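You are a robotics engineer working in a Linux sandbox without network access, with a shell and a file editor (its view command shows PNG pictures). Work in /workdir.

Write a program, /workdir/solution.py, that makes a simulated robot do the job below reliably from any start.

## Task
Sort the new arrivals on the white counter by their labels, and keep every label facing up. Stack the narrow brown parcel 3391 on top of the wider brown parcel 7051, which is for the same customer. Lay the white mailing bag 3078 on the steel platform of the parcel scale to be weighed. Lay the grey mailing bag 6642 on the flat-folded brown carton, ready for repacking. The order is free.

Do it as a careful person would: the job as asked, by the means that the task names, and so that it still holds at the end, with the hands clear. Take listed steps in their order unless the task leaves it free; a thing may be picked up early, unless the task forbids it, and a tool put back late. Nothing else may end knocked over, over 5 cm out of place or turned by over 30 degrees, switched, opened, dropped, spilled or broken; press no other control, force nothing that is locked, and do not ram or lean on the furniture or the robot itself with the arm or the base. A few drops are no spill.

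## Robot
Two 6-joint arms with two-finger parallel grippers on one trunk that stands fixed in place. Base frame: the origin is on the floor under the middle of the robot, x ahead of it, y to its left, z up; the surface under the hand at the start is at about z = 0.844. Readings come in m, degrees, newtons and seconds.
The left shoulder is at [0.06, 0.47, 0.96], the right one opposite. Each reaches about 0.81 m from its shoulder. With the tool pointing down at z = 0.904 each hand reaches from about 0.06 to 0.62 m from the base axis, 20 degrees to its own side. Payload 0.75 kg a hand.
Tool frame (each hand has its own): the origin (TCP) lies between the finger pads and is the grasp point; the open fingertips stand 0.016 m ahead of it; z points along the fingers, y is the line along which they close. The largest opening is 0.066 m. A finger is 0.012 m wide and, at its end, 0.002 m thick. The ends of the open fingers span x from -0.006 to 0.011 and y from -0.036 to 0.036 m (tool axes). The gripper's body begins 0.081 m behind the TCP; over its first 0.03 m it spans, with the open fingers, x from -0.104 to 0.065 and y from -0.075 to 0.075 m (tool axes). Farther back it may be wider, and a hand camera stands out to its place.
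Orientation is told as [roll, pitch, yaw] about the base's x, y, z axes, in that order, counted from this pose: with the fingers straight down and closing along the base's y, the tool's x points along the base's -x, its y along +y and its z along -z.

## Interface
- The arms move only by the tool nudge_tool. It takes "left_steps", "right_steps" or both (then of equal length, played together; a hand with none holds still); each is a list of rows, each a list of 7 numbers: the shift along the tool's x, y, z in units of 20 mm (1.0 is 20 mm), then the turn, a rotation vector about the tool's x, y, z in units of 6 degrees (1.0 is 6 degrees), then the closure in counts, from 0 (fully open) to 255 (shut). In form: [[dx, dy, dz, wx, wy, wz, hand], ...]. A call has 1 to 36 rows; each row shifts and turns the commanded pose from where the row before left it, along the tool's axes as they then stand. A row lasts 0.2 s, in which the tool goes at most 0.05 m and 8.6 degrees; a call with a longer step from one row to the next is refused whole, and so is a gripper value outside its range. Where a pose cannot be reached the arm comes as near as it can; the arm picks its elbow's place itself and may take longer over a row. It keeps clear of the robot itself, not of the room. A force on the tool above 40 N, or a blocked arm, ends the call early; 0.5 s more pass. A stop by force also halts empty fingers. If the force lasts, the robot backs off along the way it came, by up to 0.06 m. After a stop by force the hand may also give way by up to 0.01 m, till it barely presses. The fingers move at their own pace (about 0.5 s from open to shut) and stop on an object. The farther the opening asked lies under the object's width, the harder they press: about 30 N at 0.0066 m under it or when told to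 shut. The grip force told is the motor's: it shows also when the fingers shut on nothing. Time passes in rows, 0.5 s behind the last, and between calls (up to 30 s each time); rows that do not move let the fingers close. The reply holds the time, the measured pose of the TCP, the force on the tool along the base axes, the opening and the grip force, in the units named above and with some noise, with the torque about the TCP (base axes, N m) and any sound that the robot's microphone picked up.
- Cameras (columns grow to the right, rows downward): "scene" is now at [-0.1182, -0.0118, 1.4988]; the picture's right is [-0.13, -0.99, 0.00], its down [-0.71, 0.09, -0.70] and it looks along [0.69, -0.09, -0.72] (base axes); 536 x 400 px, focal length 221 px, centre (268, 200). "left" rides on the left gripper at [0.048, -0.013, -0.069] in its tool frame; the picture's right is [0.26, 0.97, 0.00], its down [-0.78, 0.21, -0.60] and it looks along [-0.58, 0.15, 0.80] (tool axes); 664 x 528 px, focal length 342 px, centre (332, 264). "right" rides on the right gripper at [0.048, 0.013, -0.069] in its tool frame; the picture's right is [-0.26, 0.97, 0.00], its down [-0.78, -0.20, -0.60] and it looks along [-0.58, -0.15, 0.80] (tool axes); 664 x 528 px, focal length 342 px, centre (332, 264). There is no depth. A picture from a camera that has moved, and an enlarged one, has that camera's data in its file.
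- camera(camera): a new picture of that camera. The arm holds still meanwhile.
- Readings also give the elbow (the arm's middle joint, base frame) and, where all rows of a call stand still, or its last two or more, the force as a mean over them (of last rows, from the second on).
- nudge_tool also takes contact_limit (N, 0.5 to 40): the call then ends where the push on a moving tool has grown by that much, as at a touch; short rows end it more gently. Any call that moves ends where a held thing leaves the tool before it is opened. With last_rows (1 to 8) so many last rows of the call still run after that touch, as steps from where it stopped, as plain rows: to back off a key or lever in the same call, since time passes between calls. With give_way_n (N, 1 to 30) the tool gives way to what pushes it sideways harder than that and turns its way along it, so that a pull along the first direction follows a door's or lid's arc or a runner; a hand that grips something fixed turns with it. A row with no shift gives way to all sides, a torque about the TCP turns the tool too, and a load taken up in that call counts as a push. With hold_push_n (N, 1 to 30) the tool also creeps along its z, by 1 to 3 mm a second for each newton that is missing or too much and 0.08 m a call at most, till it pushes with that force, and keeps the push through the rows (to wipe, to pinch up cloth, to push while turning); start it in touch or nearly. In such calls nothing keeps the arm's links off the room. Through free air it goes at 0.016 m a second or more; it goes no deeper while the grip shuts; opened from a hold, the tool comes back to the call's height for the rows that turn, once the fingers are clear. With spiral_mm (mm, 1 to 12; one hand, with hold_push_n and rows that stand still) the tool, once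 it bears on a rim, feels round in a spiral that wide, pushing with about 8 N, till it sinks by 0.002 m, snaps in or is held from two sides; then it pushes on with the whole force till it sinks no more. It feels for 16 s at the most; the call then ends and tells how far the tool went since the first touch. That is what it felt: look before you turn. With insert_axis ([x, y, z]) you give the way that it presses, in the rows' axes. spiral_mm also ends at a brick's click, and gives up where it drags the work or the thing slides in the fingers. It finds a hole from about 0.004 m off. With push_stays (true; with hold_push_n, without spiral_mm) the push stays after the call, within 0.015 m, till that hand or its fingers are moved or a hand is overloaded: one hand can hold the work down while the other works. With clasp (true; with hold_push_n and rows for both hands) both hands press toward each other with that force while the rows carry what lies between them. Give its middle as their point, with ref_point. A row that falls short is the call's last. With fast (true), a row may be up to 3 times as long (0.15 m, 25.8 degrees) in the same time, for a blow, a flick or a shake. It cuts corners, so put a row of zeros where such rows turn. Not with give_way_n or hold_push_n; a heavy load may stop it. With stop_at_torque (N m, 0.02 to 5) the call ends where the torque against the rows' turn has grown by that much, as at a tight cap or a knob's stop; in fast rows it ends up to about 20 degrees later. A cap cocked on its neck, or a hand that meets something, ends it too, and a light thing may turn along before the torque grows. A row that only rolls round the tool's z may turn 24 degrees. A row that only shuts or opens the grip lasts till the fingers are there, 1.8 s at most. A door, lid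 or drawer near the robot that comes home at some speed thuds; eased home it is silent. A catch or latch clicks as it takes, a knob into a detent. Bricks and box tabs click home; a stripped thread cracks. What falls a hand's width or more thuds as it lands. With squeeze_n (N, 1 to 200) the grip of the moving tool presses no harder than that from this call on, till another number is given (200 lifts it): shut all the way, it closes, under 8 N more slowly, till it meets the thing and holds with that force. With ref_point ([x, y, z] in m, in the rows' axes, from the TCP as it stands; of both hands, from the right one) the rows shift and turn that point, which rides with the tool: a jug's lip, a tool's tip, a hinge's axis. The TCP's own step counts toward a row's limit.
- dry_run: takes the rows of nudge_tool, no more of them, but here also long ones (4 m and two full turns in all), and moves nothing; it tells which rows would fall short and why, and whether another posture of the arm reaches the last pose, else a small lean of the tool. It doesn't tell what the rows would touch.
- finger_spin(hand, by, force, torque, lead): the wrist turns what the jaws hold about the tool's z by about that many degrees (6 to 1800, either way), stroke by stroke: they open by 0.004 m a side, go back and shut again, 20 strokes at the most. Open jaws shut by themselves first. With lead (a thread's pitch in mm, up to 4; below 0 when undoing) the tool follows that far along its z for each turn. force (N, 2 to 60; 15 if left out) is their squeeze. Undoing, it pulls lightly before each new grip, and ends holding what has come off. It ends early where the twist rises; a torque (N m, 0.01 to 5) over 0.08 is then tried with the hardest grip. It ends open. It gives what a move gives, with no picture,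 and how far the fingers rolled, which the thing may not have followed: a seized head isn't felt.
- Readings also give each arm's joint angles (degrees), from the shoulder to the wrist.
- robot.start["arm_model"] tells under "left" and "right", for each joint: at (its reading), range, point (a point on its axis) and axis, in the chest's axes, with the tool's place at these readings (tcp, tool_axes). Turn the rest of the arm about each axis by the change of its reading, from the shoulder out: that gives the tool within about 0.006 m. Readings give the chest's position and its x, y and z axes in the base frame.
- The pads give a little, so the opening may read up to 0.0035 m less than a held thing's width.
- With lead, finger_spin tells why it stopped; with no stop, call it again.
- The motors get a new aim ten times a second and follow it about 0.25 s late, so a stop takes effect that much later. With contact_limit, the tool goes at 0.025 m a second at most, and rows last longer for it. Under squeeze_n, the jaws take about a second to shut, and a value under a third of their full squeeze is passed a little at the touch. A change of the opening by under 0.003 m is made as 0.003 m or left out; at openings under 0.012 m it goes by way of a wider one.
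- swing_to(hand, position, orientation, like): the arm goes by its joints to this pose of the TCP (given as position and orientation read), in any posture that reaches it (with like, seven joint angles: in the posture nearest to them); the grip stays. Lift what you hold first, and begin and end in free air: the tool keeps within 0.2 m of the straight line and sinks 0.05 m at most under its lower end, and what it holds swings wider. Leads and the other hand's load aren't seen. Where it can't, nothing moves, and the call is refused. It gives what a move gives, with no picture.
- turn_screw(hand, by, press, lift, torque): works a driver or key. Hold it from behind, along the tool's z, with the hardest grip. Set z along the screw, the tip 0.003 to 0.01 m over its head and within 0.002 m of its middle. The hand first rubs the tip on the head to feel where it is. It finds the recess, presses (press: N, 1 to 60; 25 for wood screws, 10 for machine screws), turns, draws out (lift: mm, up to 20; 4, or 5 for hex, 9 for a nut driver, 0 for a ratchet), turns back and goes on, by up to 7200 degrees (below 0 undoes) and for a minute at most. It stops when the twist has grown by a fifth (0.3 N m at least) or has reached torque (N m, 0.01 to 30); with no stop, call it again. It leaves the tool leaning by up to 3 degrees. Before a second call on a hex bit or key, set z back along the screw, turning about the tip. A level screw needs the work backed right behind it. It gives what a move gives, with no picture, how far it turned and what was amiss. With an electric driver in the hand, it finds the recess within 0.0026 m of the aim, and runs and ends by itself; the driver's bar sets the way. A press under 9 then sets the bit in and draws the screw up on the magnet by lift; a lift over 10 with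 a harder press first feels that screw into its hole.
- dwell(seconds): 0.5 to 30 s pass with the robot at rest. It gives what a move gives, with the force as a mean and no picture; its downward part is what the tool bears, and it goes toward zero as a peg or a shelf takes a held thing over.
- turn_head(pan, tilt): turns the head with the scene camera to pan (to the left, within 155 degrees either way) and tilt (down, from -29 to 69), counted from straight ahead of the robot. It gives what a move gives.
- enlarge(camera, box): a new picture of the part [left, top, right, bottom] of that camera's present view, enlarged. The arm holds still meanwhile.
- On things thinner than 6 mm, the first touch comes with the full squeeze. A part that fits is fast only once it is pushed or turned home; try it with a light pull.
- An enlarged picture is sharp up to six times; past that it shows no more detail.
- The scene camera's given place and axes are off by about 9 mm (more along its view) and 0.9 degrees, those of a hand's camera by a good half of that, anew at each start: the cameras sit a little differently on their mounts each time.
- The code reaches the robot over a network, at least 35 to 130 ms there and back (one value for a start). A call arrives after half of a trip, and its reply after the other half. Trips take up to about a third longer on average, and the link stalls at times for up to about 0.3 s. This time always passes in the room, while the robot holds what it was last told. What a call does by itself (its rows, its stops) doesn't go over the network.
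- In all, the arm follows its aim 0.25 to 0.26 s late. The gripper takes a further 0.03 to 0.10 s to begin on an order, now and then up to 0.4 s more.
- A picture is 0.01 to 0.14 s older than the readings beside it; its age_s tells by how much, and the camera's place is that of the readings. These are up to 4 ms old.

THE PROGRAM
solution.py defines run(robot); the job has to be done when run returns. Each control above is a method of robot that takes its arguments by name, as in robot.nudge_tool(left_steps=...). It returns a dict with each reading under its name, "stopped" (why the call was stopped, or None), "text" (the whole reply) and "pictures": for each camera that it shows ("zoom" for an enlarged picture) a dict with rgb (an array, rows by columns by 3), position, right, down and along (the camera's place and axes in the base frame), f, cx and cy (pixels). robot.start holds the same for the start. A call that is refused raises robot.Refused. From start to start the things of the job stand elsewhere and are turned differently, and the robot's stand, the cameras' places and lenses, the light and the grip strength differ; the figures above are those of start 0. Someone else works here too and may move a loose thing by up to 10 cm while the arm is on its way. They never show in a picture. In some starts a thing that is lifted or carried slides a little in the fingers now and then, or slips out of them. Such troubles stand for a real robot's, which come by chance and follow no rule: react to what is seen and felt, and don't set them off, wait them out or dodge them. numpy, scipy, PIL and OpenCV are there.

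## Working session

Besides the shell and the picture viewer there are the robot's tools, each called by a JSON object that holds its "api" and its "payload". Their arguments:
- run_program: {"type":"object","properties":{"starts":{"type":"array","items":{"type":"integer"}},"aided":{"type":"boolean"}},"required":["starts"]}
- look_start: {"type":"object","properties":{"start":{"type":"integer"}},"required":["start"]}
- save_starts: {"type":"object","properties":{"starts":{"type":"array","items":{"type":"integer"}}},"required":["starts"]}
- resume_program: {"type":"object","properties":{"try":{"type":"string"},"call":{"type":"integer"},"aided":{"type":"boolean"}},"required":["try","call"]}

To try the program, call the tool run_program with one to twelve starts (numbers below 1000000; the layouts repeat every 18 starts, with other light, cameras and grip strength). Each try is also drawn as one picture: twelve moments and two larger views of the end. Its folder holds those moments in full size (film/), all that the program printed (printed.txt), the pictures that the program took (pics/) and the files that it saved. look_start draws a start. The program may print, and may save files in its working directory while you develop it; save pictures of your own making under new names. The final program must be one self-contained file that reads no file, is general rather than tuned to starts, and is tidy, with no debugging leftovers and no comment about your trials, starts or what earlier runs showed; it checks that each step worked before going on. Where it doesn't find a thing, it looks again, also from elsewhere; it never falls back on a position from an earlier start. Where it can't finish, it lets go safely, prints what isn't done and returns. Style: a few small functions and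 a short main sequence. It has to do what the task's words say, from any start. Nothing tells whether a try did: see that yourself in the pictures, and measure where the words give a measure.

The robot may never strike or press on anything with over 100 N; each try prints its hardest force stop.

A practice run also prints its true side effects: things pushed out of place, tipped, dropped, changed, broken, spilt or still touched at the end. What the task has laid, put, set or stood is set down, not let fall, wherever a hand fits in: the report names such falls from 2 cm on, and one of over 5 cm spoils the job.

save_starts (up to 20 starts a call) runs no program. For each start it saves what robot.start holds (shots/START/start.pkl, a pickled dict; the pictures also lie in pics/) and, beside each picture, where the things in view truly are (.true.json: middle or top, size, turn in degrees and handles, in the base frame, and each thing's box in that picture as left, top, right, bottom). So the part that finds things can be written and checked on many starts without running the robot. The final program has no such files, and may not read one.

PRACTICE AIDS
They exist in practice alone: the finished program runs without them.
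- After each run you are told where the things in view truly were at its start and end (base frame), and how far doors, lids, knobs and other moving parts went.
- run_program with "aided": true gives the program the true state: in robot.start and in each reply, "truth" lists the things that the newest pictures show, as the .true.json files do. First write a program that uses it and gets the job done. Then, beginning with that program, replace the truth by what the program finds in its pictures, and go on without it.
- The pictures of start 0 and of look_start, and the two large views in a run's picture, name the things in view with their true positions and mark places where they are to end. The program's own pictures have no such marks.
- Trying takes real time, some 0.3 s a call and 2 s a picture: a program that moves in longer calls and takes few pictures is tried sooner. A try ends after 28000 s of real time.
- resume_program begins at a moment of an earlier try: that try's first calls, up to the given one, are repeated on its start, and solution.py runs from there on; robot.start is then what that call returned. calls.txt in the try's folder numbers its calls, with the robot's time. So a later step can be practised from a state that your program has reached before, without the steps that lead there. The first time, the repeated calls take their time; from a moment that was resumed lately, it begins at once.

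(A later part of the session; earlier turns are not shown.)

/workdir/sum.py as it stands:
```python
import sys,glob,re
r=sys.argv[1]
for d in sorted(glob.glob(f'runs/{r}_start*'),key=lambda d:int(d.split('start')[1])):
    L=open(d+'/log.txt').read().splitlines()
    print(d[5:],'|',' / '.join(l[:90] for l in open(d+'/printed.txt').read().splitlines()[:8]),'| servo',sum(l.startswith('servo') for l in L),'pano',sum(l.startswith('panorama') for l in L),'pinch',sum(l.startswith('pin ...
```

View /workdir/v/fin.png

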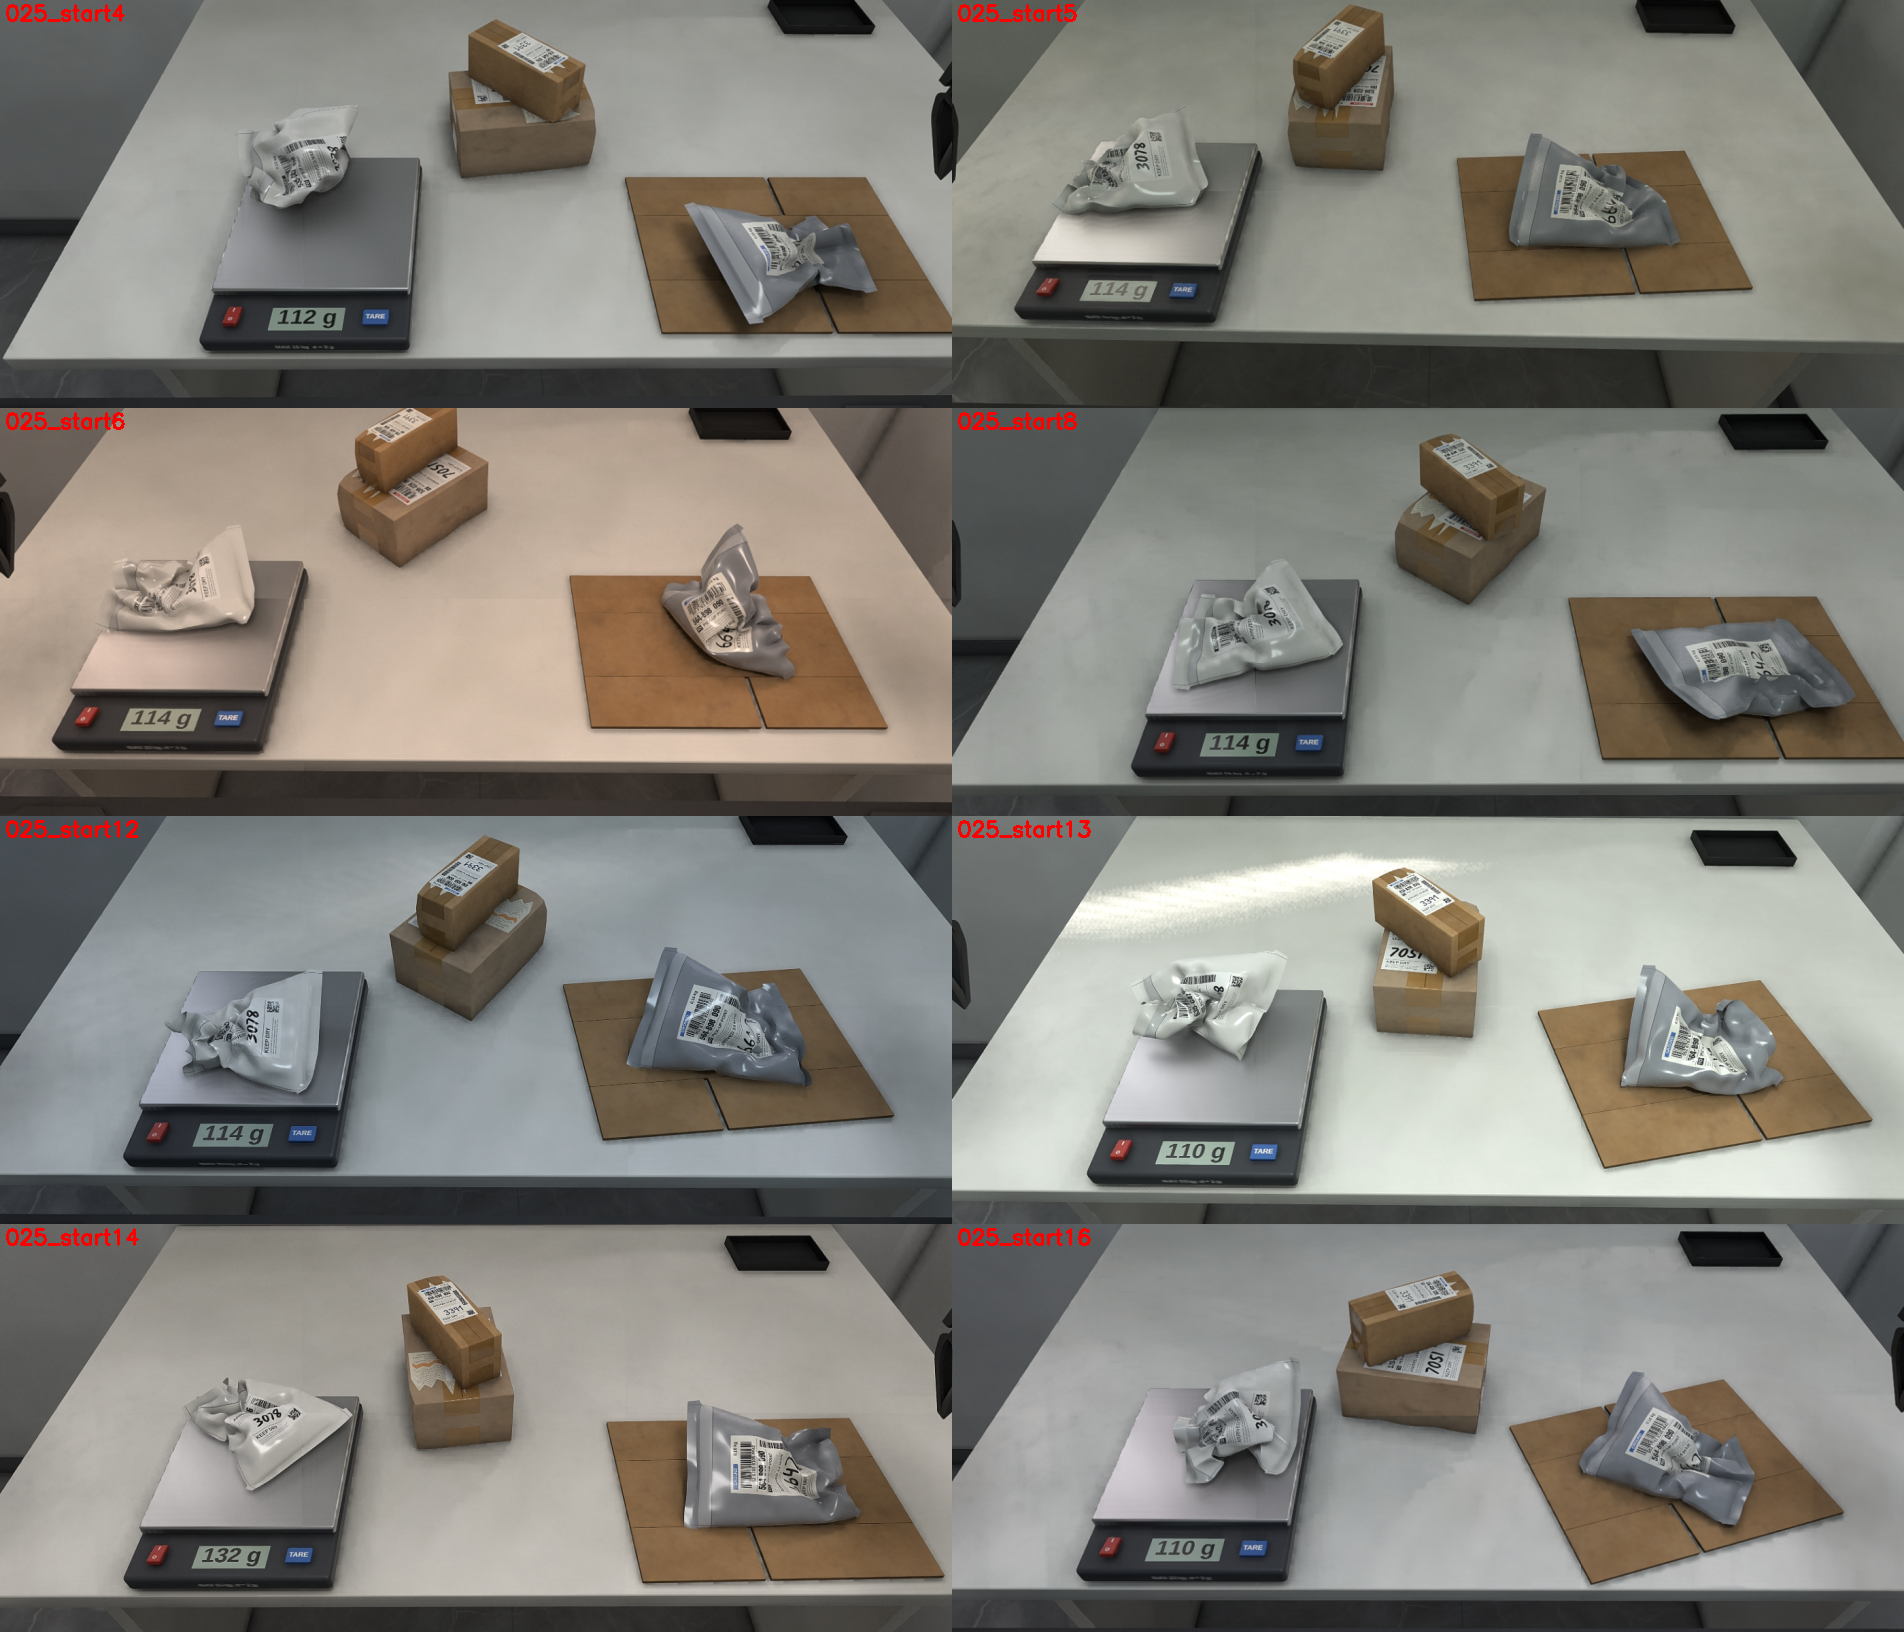

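```bash
cd /workdir && cat dev.py
```

```text
"""Sort the parcels and mailing bags on the counter, keeping their labels up."""
from collections import Counter, namedtuple
from contextlib import suppress

import cv2
import numpy as np
from scipy.optimize import differential_evolution
from scipy.spatial.transform import Rotation
def log(*a):  #D
    with open('log.txt', 'a') as f: print(*[np.round(x, 4).tolist() if isinstance(x, (np.ndarray, float)) else x for x in a], file=f)  #D

UP = np.array([0.0, 0.0, 1.0])
COUNTER = 0.844
PLATFORM = COUNTER + 0.044

# Length, width and height; the label's size, place on the top and turn.
Box = namedtuple("Box", "size label")
NARROW = Box((0.164, 0.0595, 0.074), ((0.0877, 0.0506), (0.0146, 0.0004), -2.9))
WIDE = Box((0.199, 0.139, 0.094), ((0.13, 0.075), (-0.004, 0.021), -1.5))
CARTON = Box((0.36, 0.26, 0.006), None)
STACKED = COUNTER + WIDE.size[2]
# How high a bag's label lies, before and after the bag has been pinched.
FLAT_BAG, CREASED_BAG = 0.022, 0.05

# The middle of a thing's top, and the heading of its long side in degrees.
Place = namedtuple("Place", "point yaw")

SHOULDERS = {"left": np.array([0.06, 0.47, 0.96]), "right": np.array([0.06, -0.47, 0.96])}
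FINGERS_DOWN = np.diag([-1.0, 1.0, -1.0])
UPPER_ARM, FOREARM, HAND = 0.306, 0.3, 0.2
# From shoulder to wrist. Past the easy reach the joints' friction begins to read as a large force.
EASY_REACH, FULL_REACH = 0.582, 0.594
# Outline of an open fingertip in tool axes, beginning at its inner corner.
FINGERTIP = np.array([[0.006, 0.033, 0.016], [-0.004, 0.033, 0.016], [0.0, 0.045, 0.0], [0.0108, 0.0385, -0.0027]])
# The narrow parcel is gripped this far under its top and this far short of its middle.
GRIP_DEPTH, GRIP_SHORT = 0.018, 0.022


class Setback(Exception):
    """A step did not work; the job has to be looked at afresh."""


class ForceStop(Setback):
    """A move was stopped by the force on the tool."""


# ---------------------------------------------------------------- geometry

def turned(roll, pitch, yaw):
    return Rotation.from_euler("xyz", np.stack([roll, pitch, yaw], axis=-1), degrees=True).as_matrix()


def direction(heading):
    return turned(0, 0, heading)[:, 0]


def bearing(vector):
    return np.degrees(np.arctan2(vector[1], vector[0]))


def wrapped(angle, period=360):
    return (angle + period / 2) % period - period / 2


def apart(a, b):
    return np.hypot(*(a - b)[:2])


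def lies_on(thing, support, tolerance):
    return bool(thing and support) and apart(thing.point, support.point) < tolerance


def wrist(side, point, axes):
    """The wrist's place, counted from the shoulder."""
    return point - HAND * axes[:, 2] - SHOULDERS[side]


def awkwardness(side, point, axes):
    """A cost for poses that are out of reach, or have the wrist nearly straight or fully bent."""
    arm = wrist(side, point, axes)
    span = min(np.linalg.norm(arm), FULL_REACH)
    droop = np.arccos((FOREARM ** 2 + span ** 2 - UPPER_ARM ** 2) / (2 * FOREARM * span))
    slope = np.arctan2(arm[2], np.hypot(*arm[:2])) - droop
    bend = np.degrees(np.arccos((direction(bearing(arm)) * np.cos(slope) + UP * np.sin(slope)) @ axes[:, 2]))
    stretch = 100 * (np.linalg.norm(arm) - span) + 40 * max(span - EASY_REACH, 0)
    return stretch + max(25 - bend, bend - 100, 0) / 12


# ---------------------------------------------------------------- seeing

def disc(width):
    return cv2.getStructuringElement(cv2.MORPH_ELLIPSE, (width, width))


class View:
    """A picture with its geometry; shift corrects the camera's given place."""

    def __init__(self, picture, shift=0.0):
        self.eye = np.array(picture["position"]) + shift
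        self.axes = np.array([picture["right"], picture["down"], picture["along"]])
        self.f, self.centre = picture["f"], np.array([picture["cx"], picture["cy"]])
        self.rgb = cv2.GaussianBlur(picture["rgb"].astype(np.float32), (0, 0), 0.8) + 15
        self.grey = self.rgb.mean(axis=2)
        # Warmth is 0 on white and grey, over 0.2 on card, and unknown on black things such as the arms.
        self.warmth = np.log(self.rgb[..., 0] / self.rgb[..., 2])
        self.warmth -= np.percentile(self.warmth[self.grey >= np.percentile(self.grey, 60)], 35)
        black = (self.grey < 0.38 * np.percentile(self.grey, 90)) & (self.warmth < 0.2)
        black = cv2.morphologyEx(np.uint8(black), cv2.MORPH_OPEN, disc(13))
        self.warmth[cv2.dilate(black, disc(5)) > 0] = np.nan

    def pixel(self, points):
        local = (points - self.eye) @ self.axes.T
        return self.centre + self.f * local[..., :2] / np.maximum(local[..., 2:], 1e-3)

    def ray(self, pixel):
        return np.append((pixel - self.centre) / self.f, 1.0) @ self.axes

    def at_height(self, point, z):
        """What lies at height z on the line of sight through a point."""
        return self.eye + (point - self.eye) * (z - self.eye[2]) / (point[2] - self.eye[2])

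    def read(self, layer, points):
        """The layer's values where a table of points shows; NaN out of view."""
        where = self.pixel(points).astype(np.float32)
        return cv2.remap(np.float32(layer), where, None, cv2.INTER_LINEAR, borderValue=np.nan)


def outline(size, middle=(0.0, 0.0), turn=0.0):
    """Points round a level rectangle, and the outward direction at each."""
    points, outward = [], []
    for axis, count in ((0, 4), (1, 8)):
        for sign in (-1, 1):
            for along in (np.arange(count) + 0.5) / count - 0.5:
                points.append(np.roll([sign / 2, along], axis) * size[:2])
                outward.append(np.roll([sign, 0.0], axis))
    level = turned(0, 0, turn)[:, :2].T
    return np.array(points) @ level + [*middle, 0.0], np.array(outward) @ level


def likeness(view, box, poses, gaps):
    """How well a box shows at each pose (middle of the top, roll, pitch, yaw), 1 at the most.

    It is browner inside its silhouette than outside, and browner round its label than on it.
    """
    axes = turned(*poses[:, 3:].T).transpose(0, 2, 1)
    points, outward = (part @ axes for part in outline(box.size))
    points += poses[:, None, :3]
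    side_shows = ((view.eye - points) * outward).sum(axis=2, keepdims=True) > 0
    points -= side_shows * box.size[2] * axes[:, None, 2]
    if box.label:
        rim, away = (part @ axes for part in outline(*box.label))
        points, outward = np.hstack([points, rim + poses[:, None, :3]]), np.hstack([outward, -away])
    steps = [view.read(view.warmth, points - gap * outward) - view.read(view.warmth, points + gap * outward)
             for gap in gaps]
    return np.tanh(np.nan_to_num(steps) / 0.2).mean(axis=(0, 2))


def fit(view, box, guess, spread, grain, batches=8):
    """The pose within guess +- spread at which a box shows best, and its likeness there."""
    guess, spread = np.array(guess, float), np.array(spread, float)

    def misfit(offsets, gaps=(grain, 3 * grain, 8 * grain)):
        return -likeness(view, box, guess + spread * offsets.T, gaps)

    trials = np.random.default_rng(0).uniform(-1, 1, (batches, 2000, 6))
    rough = np.concatenate([misfit(batch.T, [8 * grain]) for batch in trials])
    best = differential_evolution(misfit, [(-1, 1)] * 6, init=np.vstack(trials)[np.argsort(rough)[:60]], seed=0,
                                  strategy="randtobest1bin", recombination=0.9, maxiter=120, tol=0.001,
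                                  vectorized=True, updating="deferred", polish=False)
    return guess + spread * best.x, -best.fun


def search(view, box, top, slack, near=None):
    """The best level pose of a box with its top near a height, anywhere in reach or near a point."""
    middle, spread = ((0.54, 0.0), (0.34, 0.55)) if near is None else (near[:2], (0.13, 0.13))
    random = np.random.default_rng(0)
    poses = [*middle, top, 0, 0, 0] + random.uniform(-1, 1, (30, 2000, 6)) * [*spread, 0, 0, 0, 180]
    rough = np.concatenate([likeness(view, box, batch, [0.016]) for batch in poses])
    poses = np.vstack(poses)[np.argsort(-rough)[:200]]
    for stride in np.geomspace(1, 0.15, 12):
        trials = poses + stride * random.normal(size=(10, *poses.shape)) * [0.012, 0.012, 0, 0, 0, 9]
        trials[0] = poses
        scores = likeness(view, box, np.vstack(trials), (0.004, 0.012)).reshape(len(trials), -1)
        poses = trials[scores.argmax(axis=0), np.arange(len(poses))]
    best = poses[scores.max(axis=0).argmax()]
    both_ways = [fit(view, box, best + [0, 0, 0, 0, 0, flip], [0.05, 0.04, slack, 0, 0, 10], 0.0015, 4)
                 for flip in (0, 180)]
    return max(both_ways, key=lambda found: found[1])


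def find_box(view, box, least, bases=(COUNTER,), near=None):
    """The place of a box that stands on one of the given heights, or None."""
    place = None
    for top in np.add(bases, box.size[2]):
        pose, score = search(view, box, top, 0.006, near)
        log('find_box', box.size[0], top, pose, score)  #D
        if score > least:
            place, least = Place(view.at_height(pose[:3], top), pose[5]), score
    return place


def spots(view, mask, z):
    """The middles, at height z, of the patches in a mask."""
    _, _, stats, middles = cv2.connectedComponentsWithStats(cv2.morphologyEx(np.uint8(mask), cv2.MORPH_CLOSE, disc(7)))
    return [view.at_height(view.eye + view.ray(m), z) for m in middles[1:][stats[1:, cv2.CC_STAT_AREA] > 120]]


def find_platform(view):
    """The scale's platform, which lies behind its red switch and its blue tare key; else None."""
    red = view.rgb[..., 0] > 1.75 * view.rgb[..., 1]
    blue = np.log(view.rgb[..., 2] / view.rgb[..., 0]) - np.log(np.median(view.rgb[..., 2] / view.rgb[..., 0])) > 0.4
    for switch in spots(view, red, PLATFORM - 0.01):
        for key in spots(view, blue, PLATFORM - 0.01):
            if abs(apart(switch, key) - 0.165) < 0.015:
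                yaw = bearing(switch - key)
                log('keys', switch, key)  #D
                return Place((switch + key) / 2 + 0.145 * direction(yaw - 90) + 0.01 * UP, yaw)
    return None


def printed_patches(view, plan):
    """Masks over a plan of the counter, one for each patch of print, the largest first."""
    textured = cv2.cornerMinEigenVal(np.log(view.grey), 7) > 0.018 ** 2
    ink = view.grey < 0.78 * cv2.morphologyEx(view.grey, cv2.MORPH_CLOSE, disc(9))
    by_arm = cv2.dilate(np.uint8(np.isnan(view.warmth)), disc(11)) > 0
    printed = np.uint8(view.read(textured & (cv2.dilate(np.uint8(ink), disc(11)) > 0) & ~by_arm, plan) > 0.5)
    printed = cv2.morphologyEx(cv2.morphologyEx(printed, cv2.MORPH_CLOSE, disc(13)), cv2.MORPH_OPEN, disc(13))
    _, patches, stats, _ = cv2.connectedComponentsWithStats(printed)
    areas = stats[1:, cv2.CC_STAT_AREA]
    return [patches == index + 1 for index in np.argsort(-areas) if areas[index] > 400]


def bag_labels(view):
    """The labels that face up on bags, largest first: the place of each, and how white the film round it is."""
    x, y = np.mgrid[0.15:0.9:0.002, -0.7:0.7:0.002]
    plan = np.dstack([x, y, np.full_like(x, COUNTER + FLAT_BAG)])
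    grey, warmth = view.read(view.grey, plan), view.read(view.warmth, plan)
    labels = []
    for label in printed_patches(view, plan):
        ring = cv2.dilate(np.uint8(label), disc(27)) > cv2.dilate(np.uint8(label), disc(11))
        shade = grey / np.nanpercentile(grey[label], 85)
        film = ring & (warmth < 0.17) & (shade > 0.35)
        log('  patch', plan[label].mean(0), label.sum(), film.sum() / ring.sum(), float(np.median(shade[film])) if film.any() else 0, float(np.median(warmth[film]) - np.nanmedian(warmth[label])) if film.any() else 0)  #D
        if film.sum() > 0.7 * np.isfinite(warmth[ring]).sum() > 0.3 * ring.sum():
            middle, (length, width), yaw = cv2.minAreaRect(np.float32(plan[label][:, :2]))
            whiteness = np.median(shade[film]) + 2 * (np.median(warmth[film]) - np.nanmedian(warmth[label]))
            place = Place(np.append(middle, plan[0, 0, 2]), yaw + 90 * (width > length))
            if not any(lies_on(place, other, 0.12) for other, _ in labels):
                labels.append((place, whiteness))
    return labels


def find_bags(view):
    labels = sorted(bag_labels(view)[:2], key=lambda label: label[1])
    if len(labels) == 2:
        return {"grey": labels[0][0], "white": labels[1][0]}
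    return {"white" if whiteness > 0.85 else "grey": place for place, whiteness in labels}


def find_bag_near(view, bag):
    places = [Place(view.at_height(label.point, bag.point[2]), bag.yaw) for label, _ in bag_labels(view)]
    return next((place for place in places if lies_on(place, bag, 0.14)), None)


def find_things(view, creased):
    """All things of the job; `creased` holds the heading of each bag that has been pinched."""
    platform, bags = find_platform(view), find_bags(view)
    for colour in bags.keys() & creased.keys():
        low, high = (Place(view.at_height(bags[colour].point, z + CREASED_BAG), creased[colour])
                     for z in (COUNTER, PLATFORM))
        bags[colour] = high if lies_on(high, platform, 0.12) else low
    narrow = find_box(view, NARROW, 0.5, (COUNTER, STACKED))
    on_top = narrow and narrow.point[2] > STACKED
    return {"narrow": narrow, "wide": find_box(view, WIDE, 0.3, near=narrow.point if on_top else None),
            "carton": find_box(view, CARTON, 0.5), "platform": platform, "white": None, "grey": None, **bags}


def stitch(tiles, f=900.0, size=(1600, 780)):
    """Join enlarged parts of one camera's view into one sharp picture."""
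    cx, cy = size[0] / 2, size[1] / 2
    rgb = np.zeros((size[1], size[0], 3), np.uint8)
    for tile in tiles:
        k = f / tile["f"]
        warp = np.array([[k, 0, cx - k * tile["cx"]], [0, k, cy - k * tile["cy"]]])
        cv2.warpAffine(tile["rgb"], warp, size, dst=rgb, borderMode=cv2.BORDER_TRANSPARENT)
    return dict(tiles[0], rgb=rgb, f=f, cx=cx, cy=cy)


def fingertip_error(view, brightest, point, axes):
    """How far a hand's camera sees the open fingertips from where they are, in the base frame."""
    grey = np.float32(np.clip(brightest, 70, 140))
    rays = []
    for sign in (-1, 1):
        corners = view.pixel(point + (FINGERTIP * [1, sign, 1]) @ axes.T)
        wedge = np.full((41, 41), 255, np.uint8)
        cv2.fillConvexPoly(wedge, cv2.convexHull(np.int32(16 * (corners - corners[0] + 20))), 0, cv2.LINE_AA, 4)
        left, top = np.int32(corners[0]) - 90
        match = cv2.matchTemplate(grey[top:top + 180, left:left + 180], np.float32(wedge), cv2.TM_CCOEFF)
        rays.append(view.ray(np.add(cv2.minMaxLoc(match)[3], (left + 20, top + 20))))
    depths = np.linalg.lstsq(np.column_stack([-rays[0], rays[1]]), 2 * FINGERTIP[0, 1] * axes[:, 1], rcond=None)[0]
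    return view.eye + depths @ rays / 2 - point - axes @ (FINGERTIP[0] * [1, 0, 1])


class Head:
    """The scene camera."""

    def __init__(self, robot):
        self.robot, self.shift, self.plain = robot, np.zeros(3), None

    def turn(self, pan, tilt):
        self.robot.turn_head(pan=pan, tilt=tilt)
< truncated lines 313-369 >
...de, point, axes)
        excess = np.hypot(*arm[:2]) - np.sqrt(self.reach ** 2 - arm[2] ** 2)
        return point - max(excess, 0.0) * direction(bearing(arm))

    def glide(self, point, axes, step):
        """Command a straight move, bent where it would leave the arm's reach."""
        turn = Rotation.from_matrix(self.aim_axes.T @ axes).as_rotvec()
        count = 1 + int(max(np.linalg.norm(point - self.aim) / step, np.degrees(np.linalg.norm(turn)) / 5.5))
        rows = []
        for goal in np.linspace(self.aim, point, count + 1)[1:]:
            ahead = self.aim_axes @ Rotation.from_rotvec(turn / count).as_matrix()
            goal = self.reachable(goal, ahead)
            rows.append([*((goal - self.aim) @ self.aim_axes / 0.02), *(np.degrees(turn) / count / 6)])
            self.aim, self.aim_axes = goal, ahead
        self.play(rows)

    def move(self, point, axes=None, step=0.028):
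        """Glide; where the arm is stopped nearly straight, go on once more with the elbow bent further."""
        axes = self.aim_axes if axes is None else axes
        try:
            self.glide(point, axes, step)
        except ForceStop:
            if np.linalg.norm(wrist(self.side, self.point, self.axes)) < self.reach - 0.02:
                raise
            self.reach -= 0.01
            self.glide(point, axes, step)

    def trim(self, point, axes, tolerance, tries=4):
        """Take out what sag and friction leave between the measured pose and the wanted one."""
        for _ in range(tries):
            error = self.reachable(point, axes) - self.point
            if np.linalg.norm(error) < tolerance:
                break
            self.move(self.aim + 0.8 * error, axes, 0.015)

    def go(self, point, axes=None, tolerance=0.006):
        self.move(point, axes)
        self.trim(point, self.aim_axes, tolerance)

    def shut(self):
        self.closure, self.taken_at = 255, (self.point, self.aim_axes)
        self.play([np.zeros(6)] * 3, squeeze_n=20)

    def open(self):
        self.closure, self.taken_at = 0, None
        self.play([np.zeros(6)] * 3)

    def touch_down(self, lowest, press):
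        """Sink in small steps, down to a height at most; tells whether something held the hand up before.

        That shows in that the hand followed less than half of the last `press` metres.
        """
        heights, span = [self.point[2]], round(press / 0.004)
        while self.point[2] > lowest:
            try:
                self.glide(self.aim - 0.004 * UP, self.aim_axes, 0.01)
            except ForceStop:
                return True
            heights.append(self.point[2])
            lagging = self.point[2] - self.aim[2] > 0.008
            if lagging and len(heights) > span and heights[-1 - span] - heights[-1] < press / 2:
                return True
        return False

    def let_go(self):
        """Put back whatever the hand still holds, open it and lift it clear."""
        with suppress(Setback):
            if self.taken_at:
                point, axes = self.taken_at
                self.go(np.array([*point[:2], self.point[2]]), axes)
                self.move(point + 0.01 * UP, step=0.01)
                self.touch_down(point[2] - 0.02, 0.008)
        with suppress(Setback):
            self.open()
            self.move(np.array([*self.aim[:2], max(self.aim[2], 1.07)]), step=0.015)

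    def park(self):
        self.reach = EASY_REACH
        self.move(np.array([0.27, SHOULDERS[self.side][1], 1.12]), FINGERS_DOWN)

    def look(self):
        """The view of the hand's camera, placed by where the open fingertips show in it."""
        picture = self.robot.camera(camera=self.side)["pictures"][self.side]
        self.brightest = np.maximum(self.brightest, picture["rgb"].max(axis=2))
        error = fingertip_error(View(picture), self.brightest, self.point, self.axes)
        log('look', self.axes.T @ error * 1000)  #D
        return View(picture, -error)


# ---------------------------------------------------------------- the parcel

def leaning(heading, lean):
    """Tool axes with the fingers closing across a heading and leaning toward it."""
    return turned(0, -lean, heading) @ FINGERS_DOWN


def grip_point(top, heading):
    return top - GRIP_DEPTH * UP - GRIP_SHORT * direction(heading)


def stacking_pose(side, lean, wide):
    """Cost and heading of the best way to hold the narrow parcel over the wide one."""
    ways = []
    for heading in bearing(wide.point - SHOULDERS[side]) + np.arange(-60, 61, 4):
        over = grip_point(wide.point + (NARROW.size[2] + 0.03) * UP, heading)
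        askew = abs(wrapped(heading - wide.yaw, 180))
        ways.append((awkwardness(side, over, leaning(heading, lean)) + askew / 120, heading))
    return min(ways)


def plan_stacking(narrow, wide):
    """The arm, heading and lean that suit both the picking and the stacking."""
    plans = []
    for side, shoulder in SHOULDERS.items():
        for lean in range(20, 51, 5):
            stacking = stacking_pose(side, lean, wide)[0]
            for heading in (narrow.yaw, narrow.yaw + 180):
                twist = abs(wrapped(heading - bearing(narrow.point - shoulder)))
                picking = awkwardness(side, grip_point(narrow.point, heading) + 0.05 * UP, leaning(heading, lean))
                plans.append((stacking + 2 * picking + abs(lean - 30) / 40 + (twist / 100) ** 4, side, heading, lean))
    log('plan', min(plans))  #D
    return min(plans)[1:]


def line_up(arm, narrow, heading, lean):
    """Steer the open fingers astride the parcel by the hand's camera; gives its place by this arm's readings.

    Each correction ends in the same straight descent, so that friction bears the same way as on the way in.
    """
    pose = np.array([*narrow.point, 0, 0, narrow.yaw])
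    facing = wrapped(heading - narrow.yaw)
    axes = leaning(heading, lean)
    aim = grip_point(narrow.point, heading) + 0.09 * UP - 0.02 * direction(heading)
    arm.move(aim + 0.08 * UP, axes)
    arm.look()
    for attempt in range(8):
        arm.move(aim + 0.035 * UP, axes)
        arm.move(aim, step=0.012)
        spread, grain = ([0.04, 0.04, 0.02, 9, 9, 10], 0.0006) if attempt < 2 else ([0.015] * 3 + [5] * 3, 0.0004)
        pose, score = fit(arm.look(), NARROW, pose, spread, grain)
        if score < 0.3:
            raise Setback("the narrow parcel is not under the hand")
        level = turned(0, 0, pose[5] + facing)
        tips = arm.point + FINGERTIP[0, 2] * arm.axes[:, 2]
        offset = (tips - pose[:3]) @ turned(*pose[3:]) @ turned(0, 0, facing)
        error = [-GRIP_SHORT + FINGERTIP[0, 2] * np.sin(np.radians(lean)), 0, 0.01 if attempt else 0.022] - offset
        log('servo', pose, score, 'error', error * 1000)  #D
        if attempt > 1 and abs(error[0]) < 0.006 and abs(error[1]) < 0.0003 * (attempt + 1) and error[2] > -0.008:
            return Place(tips - level @ offset, pose[5] + facing)
        if attempt < 2:
            axes = turned(*np.clip(pose[3:5], -5, 5), pose[5]) @ leaning(facing, lean)
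        aim = arm.aim + level @ error
    raise Setback("the fingers would not line up with the narrow parcel")


def pick_parcel(arm, parcel):
    if arm.touch_down(parcel.point[2] - GRIP_DEPTH + 0.002, 0.012):
        raise Setback("a finger landed on the narrow parcel")
    arm.shut()
    if not 0.05 < arm.gap < 0.064:
        raise Setback("the fingers did not shut on the narrow parcel")


def stack_parcel(arms, head, narrow, wide):
    side, heading, lean = plan_stacking(narrow, wide)
    arm = arms[side]
    parcel = line_up(arm, narrow, heading, lean)
    # The same parcel as the head sees it tells how far the head's camera is off.
    seen = find_box(head.glance(parcel.point), NARROW, 0.45, [narrow.point[2] - NARROW.size[2]], parcel.point)
    log('narrow by hand', parcel.point, 'survey', narrow.point, 'glance', *(seen or [None]))  #D
    if lies_on(narrow, seen, 0.015):
        seen = narrow
    if lies_on(parcel, seen or narrow, 0.04):
        head_error = (parcel.point - (seen or narrow).point) * [1, 1, 0]
        head.shift, wide = head.shift + head_error, Place(wide.point + head_error, wide.yaw)
    pick_parcel(arm, parcel)
    # Where the TCP is and how the tool stands, told from the middle of the parcel's top.
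    offset = (arm.point - parcel.point) @ turned(0, 0, parcel.yaw)
    hold = turned(0, 0, -parcel.yaw) @ arm.aim_axes
    height = arm.point[2] + STACKED + NARROW.size[2] - narrow.point[2]
    arm.move(arm.aim + 0.04 * UP, step=0.01)
    arm.go(np.array([*arm.point[:2], height + 0.035]))
    arm.reach = FULL_REACH
    for _ in range(3):
        yaw = turned(0, 0, stacking_pose(side, lean, wide)[1])
        goal = np.array([*(wide.point + yaw @ offset)[:2], height])
        arm.move(goal + (0.03 + arm.aim[2] - arm.point[2]) * UP, yaw @ hold, 0.02)
        arm.trim(goal + 0.03 * UP, yaw @ hold, 0.005)
        seen = find_box(head.glance(wide.point), WIDE, 0.25, near=wide.point)
        log('wide', wide.point, 'glance', *(seen or [None]))  #D
        if not seen or lies_on(wide, seen, 0.015):
            break
        wide = seen
    if apart(arm.point, goal) > 0.035:
        raise Setback("the wide parcel is out of reach")
    arm.move(goal + 0.014 * UP, step=0.008)
    if not arm.touch_down(height - 0.025, 0.008):
        raise Setback("the narrow parcel met nothing to stand on")
    arm.open()
    arm.move(arm.aim + 0.07 * UP - 0.02 * yaw[:, 0], step=0.012)


# ---------------------------------------------------------------- the bags

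def pinching_axes(side, point, along):
    """Tool axes that close across a bag's long side, leaning and turned no more than the reach demands."""
    ways = [(awkwardness(side, point + 0.03 * UP, leaning(along + askew, lean)) + lean / 60 + abs(askew) / 20,
             along + askew, lean) for askew in range(-90, 91, 10) for lean in range(0, 46, 3)]
    log('pinch', along, min(ways))  #D
    return leaning(*min(ways)[1:])


def pinch_bag(arm, head, bag, outset):
    """Pinch up a fold of the bag, `outset` from its middle toward the shoulder; gives its place and the way back."""
    for _ in range(3):
        outward = bearing(bag.point - SHOULDERS[arm.side])
        inward = direction(outward + wrapped(bag.yaw - outward, 180))
        axes = pinching_axes(arm.side, bag.point - outset * inward, bearing(inward))
        point = bag.point - outset * inward - FINGERTIP[0, 2] * axes[:, 2] * [1, 1, 0]
        arm.move(point + 0.12 * UP, axes)
        arm.move(point + 0.05 * UP, step=0.015)
        seen = find_bag_near(head.glance(bag.point), bag)
        log('bag', bag.point, 'glance', *(seen or [None]))  #D
        if not seen or lies_on(bag, seen, 0.035):
            break
        bag = seen
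    floor = PLATFORM if bag.point[2] > PLATFORM + FLAT_BAG else COUNTER
    arm.move(np.array([*point[:2], floor + 0.025]), step=0.01)
    arm.touch_down(floor - 0.01, 0.012)
    arm.shut()
    return bag, inward


def lay_bag(arm, head, bag, target, find_target, outset):
    """Carry a bag clear of all edges, and lower it in an arc that draws its hanging end out flat."""
    bag, inward = pinch_bag(arm, head, bag, outset)
    pinch, axes, sweep = arm.aim, arm.aim_axes, 0.8 * outset * inward
    arm.move(pinch + 0.055 * UP + 0.2 * sweep, step=0.012)
    arm.move(np.array([*(pinch + sweep)[:2], target.point[2] + 0.21]), turned(0, -25, 0) @ axes, 0.015)
    if arm.gap < 0.0004 and lies_on(bag, find_bag_near(head.glance(bag.point), bag), 0.04):
        arm.open()
        raise Setback("the fingers missed the bag")
    for _ in range(3):
        goal = target.point + (pinch - bag.point) * [1, 1, 0] + 0.008 * inward
        arm.move(goal + 0.185 * UP + sweep, axes, 0.02)
        seen = find_target(head.glance(target.point - [0.04, 0, 0]))
        log('target', target.point, 'glance', *(seen or [None]))  #D
        if not seen or lies_on(target, seen, 0.015):
            break
        target = seen
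    for height in (0.13, 0.1, 0.065, 0.03):
        arm.move(goal + height * UP + (height / 0.13) ** 2 * sweep, step=0.012)
    arm.touch_down(goal[2] - 0.01, 0.008)
    arm.open()
    arm.move(arm.aim + 0.12 * UP)


# ---------------------------------------------------------------- the job

# Each thing, what it belongs on, and how far from that one's middle it may lie.
JOBS = {"narrow": ("wide", 0.035), "white": ("platform", 0.06), "grey": ("carton", 0.08)}
WORDS = {"narrow": "parcel 3391 is not stacked on parcel 7051", "white": "bag 3078 is not on the scale",
         "grey": "bag 6642 is not on the folded carton"}


def views(arms, head):
    """Views of the counter: ahead, with the head turned, and from each hand."""
    for pan, tilt in ((0, 47), (20, 44), (-20, 44)):
        head.turn(pan, tilt)
        yield head.panorama()
    for arm in arms.values():
        arm.move(np.array([0.36, 0.45 * SHOULDERS[arm.side][1], 1.2]), FINGERS_DOWN)
        view = arm.look()
        arm.park()
        yield view


def survey(arms, head, creased):
    """Where the things are, with the arms out of the way; None for those that show in no view."""
    for arm in arms.values():
        arm.park()
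    things = {}
    for view in views(arms, head):
        things = {name: things.get(name) or place for name, place in find_things(view, creased).items()}
        if all(things.values()):
            break
    for k, v in things.items(): log('THING', k, *(v or [None]))  #D
    return things


def attempt(arms, head, name, thing, support, earlier):
    def find_support(view):
        return find_platform(view) if name == "white" else find_box(view, CARTON, 0.3, near=support.point)

    if name == "narrow":
        stack_parcel(arms, head, thing, support)
    else:
        arm = arms["left" if thing.point[1] + support.point[1] > 0 else "right"]
        lay_bag(arm, head, thing, support, find_support, 0.05 if earlier < 2 else 0.02)


def run(robot):
    arms = {side: Arm(robot, side) for side in SHOULDERS}
    head, attempts, creased, undone = Head(robot), Counter(), {}, list(JOBS)
    for _ in range(16):
        try:
            things = survey(arms, head, creased)
            undone = [name for name, (support, slack) in JOBS.items()
                      if not lies_on(things[name], things[support], slack)]
            doable = [name for name in undone if things[name] and things[JOBS[name][0]] and attempts[name] < 5]
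            if not doable:
                break
            name = doable[0]
            attempts[name] += 1
            creased.setdefault(name, things[name].yaw)
            attempt(arms, head, name, things[name], things[JOBS[name][0]], attempts[name] - 1)
        except (Setback, robot.Refused) as why:
            print(f"Looking again: {why}")
            log('SETBACK', why)  #D
            for arm in arms.values():
                arm.let_go()
    print("Not done: " + "; ".join(WORDS[name] for name in undone) if undone else "All sorted.")
```

```bash
cd /workdir && bash holds.sh 025; python3 sum.py 025; cat holds.sh; ls runs | tail -15
```

```text
025_start10/:  | 0/31 0.2/32 0.4/32 0.5/32  | 1.4/21 1.4/21 1.3/21 1.3/20 
025_start11/:  | 3/20 3/20 3/21 3/20  | 4.2/20 4.2/19 4.2/19 3.8/18 
025_start12/:  | 4.7/21 4.9/22 4.7/21 3.9/19  | 5.2/20 4.4/18 4.4/18 4.7/18 
025_start13/:  | 4.5/20 4.2/18 4.2/18 4.2/18  | 2.9/17 3.4/19 2.2/21 2.1/20 
025_start14/:  | 0/4 0/5 0/4  | 13.2/17 13/17 13/17 2.2/24  | 4.4/20 4/18 4/18 3.7/18 
025_start16/:  | 0/0 0/0 0/0  | 0.8/23 0.4/23 0.4/22 0/16  | 2.4/16 2.4/16 2.4/16 2/15  | 3.6/16 3.6/16 3.2/16 3.2/15 
025_start4/l:  | 2.6/5 2.6/5 2/4 2/4  | 6.3/10 4.3/20 3.6/20 3.3/21 
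025_start5/l:  | 0.5/23 0/18  | 6/18 5.5/17 5.5/17 5/16  | 2.2/22 1.5/22 1/21 1/21 
025_start6/l:  | 0/2 0/2  | 3.1/20 3.4/21 2.8/18 2.8/19  | 3.4/21 3.1/21 2.5/19 2.2/17 
025_start8/l:  | 4.8/18 4.8/18 4.8/19 4.4/17  | 0/19 0/20 0/19  | 13.3/14 13.3/17 11.6/18 11.6/18 
025_start4 | All sorted. | servo 3 pano 4 pinch 2 maxF 31
025_start5 | Looking again: stopped in row 5 (left hand): the held thing left the tool; the commanded p / All sorted. | servo 3 pano 5 pinch 3 maxF 37
025_start6 | Looking again: stopped in row 5 (left hand): the held thing left the tool; the commanded p / Not done: bag 6642 is not on the folded carton | servo 3 pano 7 pinch 3 maxF 32
025_start8 | Looking again: the fingers missed the bag / All sorted. | servo 5 pano 5 pinch 3 maxF 35
025_start10 | All sorted. | servo 4 pano 5 pinch 2 maxF 34
025_start11 | Looking again: the narrow parcel is not under the hand / All sorted. | servo 4 pano 5 pinch 2 maxF 37
025_start12 | All sorted. | servo 5 pano 4 pinch 2 maxF 32
025_start13 | All sorted. | servo 4 pano 4 pinch 2 maxF 38
025_start14 | Looking again: the fingers missed the bag / All sorted. | servo 4 pano 5 pinch 3 maxF 33
025_start16 | Looking again: the fingers missed the bag / Looking again: stopped in row 10 (left hand): the held thing left the tool; the commanded  / All sorted. | servo 4 pano 6 pinch 4 maxF 33
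for f in runs/$1_*/log.txt; do echo -n "${f:5:12}: "; grep -o 'gap [0-9.]* [0-9.]*' $f | awk '{s=($2<0.03)?1:0; if(s&&!p){printf " | "; n=0} if(s&&(n<4)){printf "%s/%d ",$2*1000,$3} n++; p=s}'; echo; done
023_start17
023_start3
023_start7
023_start9
024_start9
025_start10
025_start11
025_start12
025_start13
025_start14
025_start16
025_start4
025_start5
025_start6
025_start8
```

```bash
cd /workdir && sed -n 308,372p dev.py
```

```text
        self.robot, self.shift, self.plain = robot, np.zeros(3), None

    def turn(self, pan, tilt):
        self.robot.turn_head(pan=pan, tilt=tilt)
        self.plain = View(self.robot.camera(camera="scene")["pictures"]["scene"])

    def tile(self, pixel):
        half = self.plain.f * np.array([0.28, 0.209])
        pixel = np.clip(pixel, half, 2 * self.plain.centre - half)
        box = [int(edge) for edge in (*(pixel - half), *(pixel + half))]
        return self.robot.enlarge(camera="scene", box=box)["pictures"]["zoom"]

    def glance(self, point):
        log('glance', self.shift)  #D
        return View(self.tile(self.plain.pixel(point - self.shift)), self.shift)

    def panorama(self):
        """A sharp view of the counter, with the camera's distance corrected by the carton's known size."""
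        picture = stitch([self.tile(self.plain.centre + self.plain.f * np.array([u, v]))
                          for v in (-0.2, 0.2) for u in (-0.53, 0, 0.53)])
        top = COUNTER + CARTON.size[2]
        pose, score = search(View(picture, self.shift), CARTON, top, 0.04)
        if score > 0.6:
            self.shift = self.shift + self.plain.axes[2] * (top - pose[2]) / self.plain.axes[2, 2]
        log('panorama', pose, score, self.shift)  #D
        return View(picture, self.shift)


# ---------------------------------------------------------------- moving

class Arm:
    """One arm: aim and aim_axes are its commanded pose, point and axes the measured one."""

    def __init__(self, robot, side):
        self.robot, self.side, self.reach = robot, side, EASY_REACH
        self.closure, self.taken_at = 0, None
        self.note(robot.start)
        self.aim, self.aim_axes = self.point, self.axes
        self.brightest = robot.start["pictures"][side]["rgb"].max(axis=2)

    def note(self, reply):
        self.point = np.array(reply[f"{self.side}_position"])
        self.axes = turned(*reply[f"{self.side}_orientation"]) @ FINGERS_DOWN
        self.gap = reply[f"{self.side}_finger_gap"]

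    def play(self, rows, **options):
        for first in range(0, len(rows), 36):
            steps = [[*map(float, row), self.closure] for row in rows[first:first + 36]]
            reply = self.robot.nudge_tool(**{f"{self.side}_steps": steps}, **options)
            self.note(reply)
            log(' ', self.side[0], reply['time_s'], 'aim', self.aim, 'err', np.round((self.point - self.aim) * 1000, 1), np.round(Rotation.from_matrix(self.axes @ self.aim_axes.T).as_rotvec(degrees=True), 1), 'F', reply[self.side + '_force'], 'gap', self.gap, reply[self.side + '_gripper_force'], 'q', [round(q) for q in reply[self.side + '_joint angles']], reply['stopped'] or '', [(k, v) for k, v in reply.items() if 'reach' in k or 'sound' in k or 'micro' in k or 'hear' in k] or '')  #D
            if reply["stopped"] or any("out of reach" in key for key in reply):
                self.aim, self.aim_axes = self.point, self.axes
            if reply["stopped"]:
                if "left the tool" in reply["stopped"]:
                    self.taken_at = None
                raise (ForceStop if "force" in reply["stopped"] else Setback)(reply["stopped"])

    def reachable(self, point, axes):
        """The point, drawn level toward the shoulder as far as the arm's reach demands."""
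        arm = wrist(self.side, point, axes)
        excess = np.hypot(*arm[:2]) - np.sqrt(self.reach ** 2 - arm[2] ** 2)
        return point - max(excess, 0.0) * direction(bearing(arm))

    def glide(self, point, axes, step):
```

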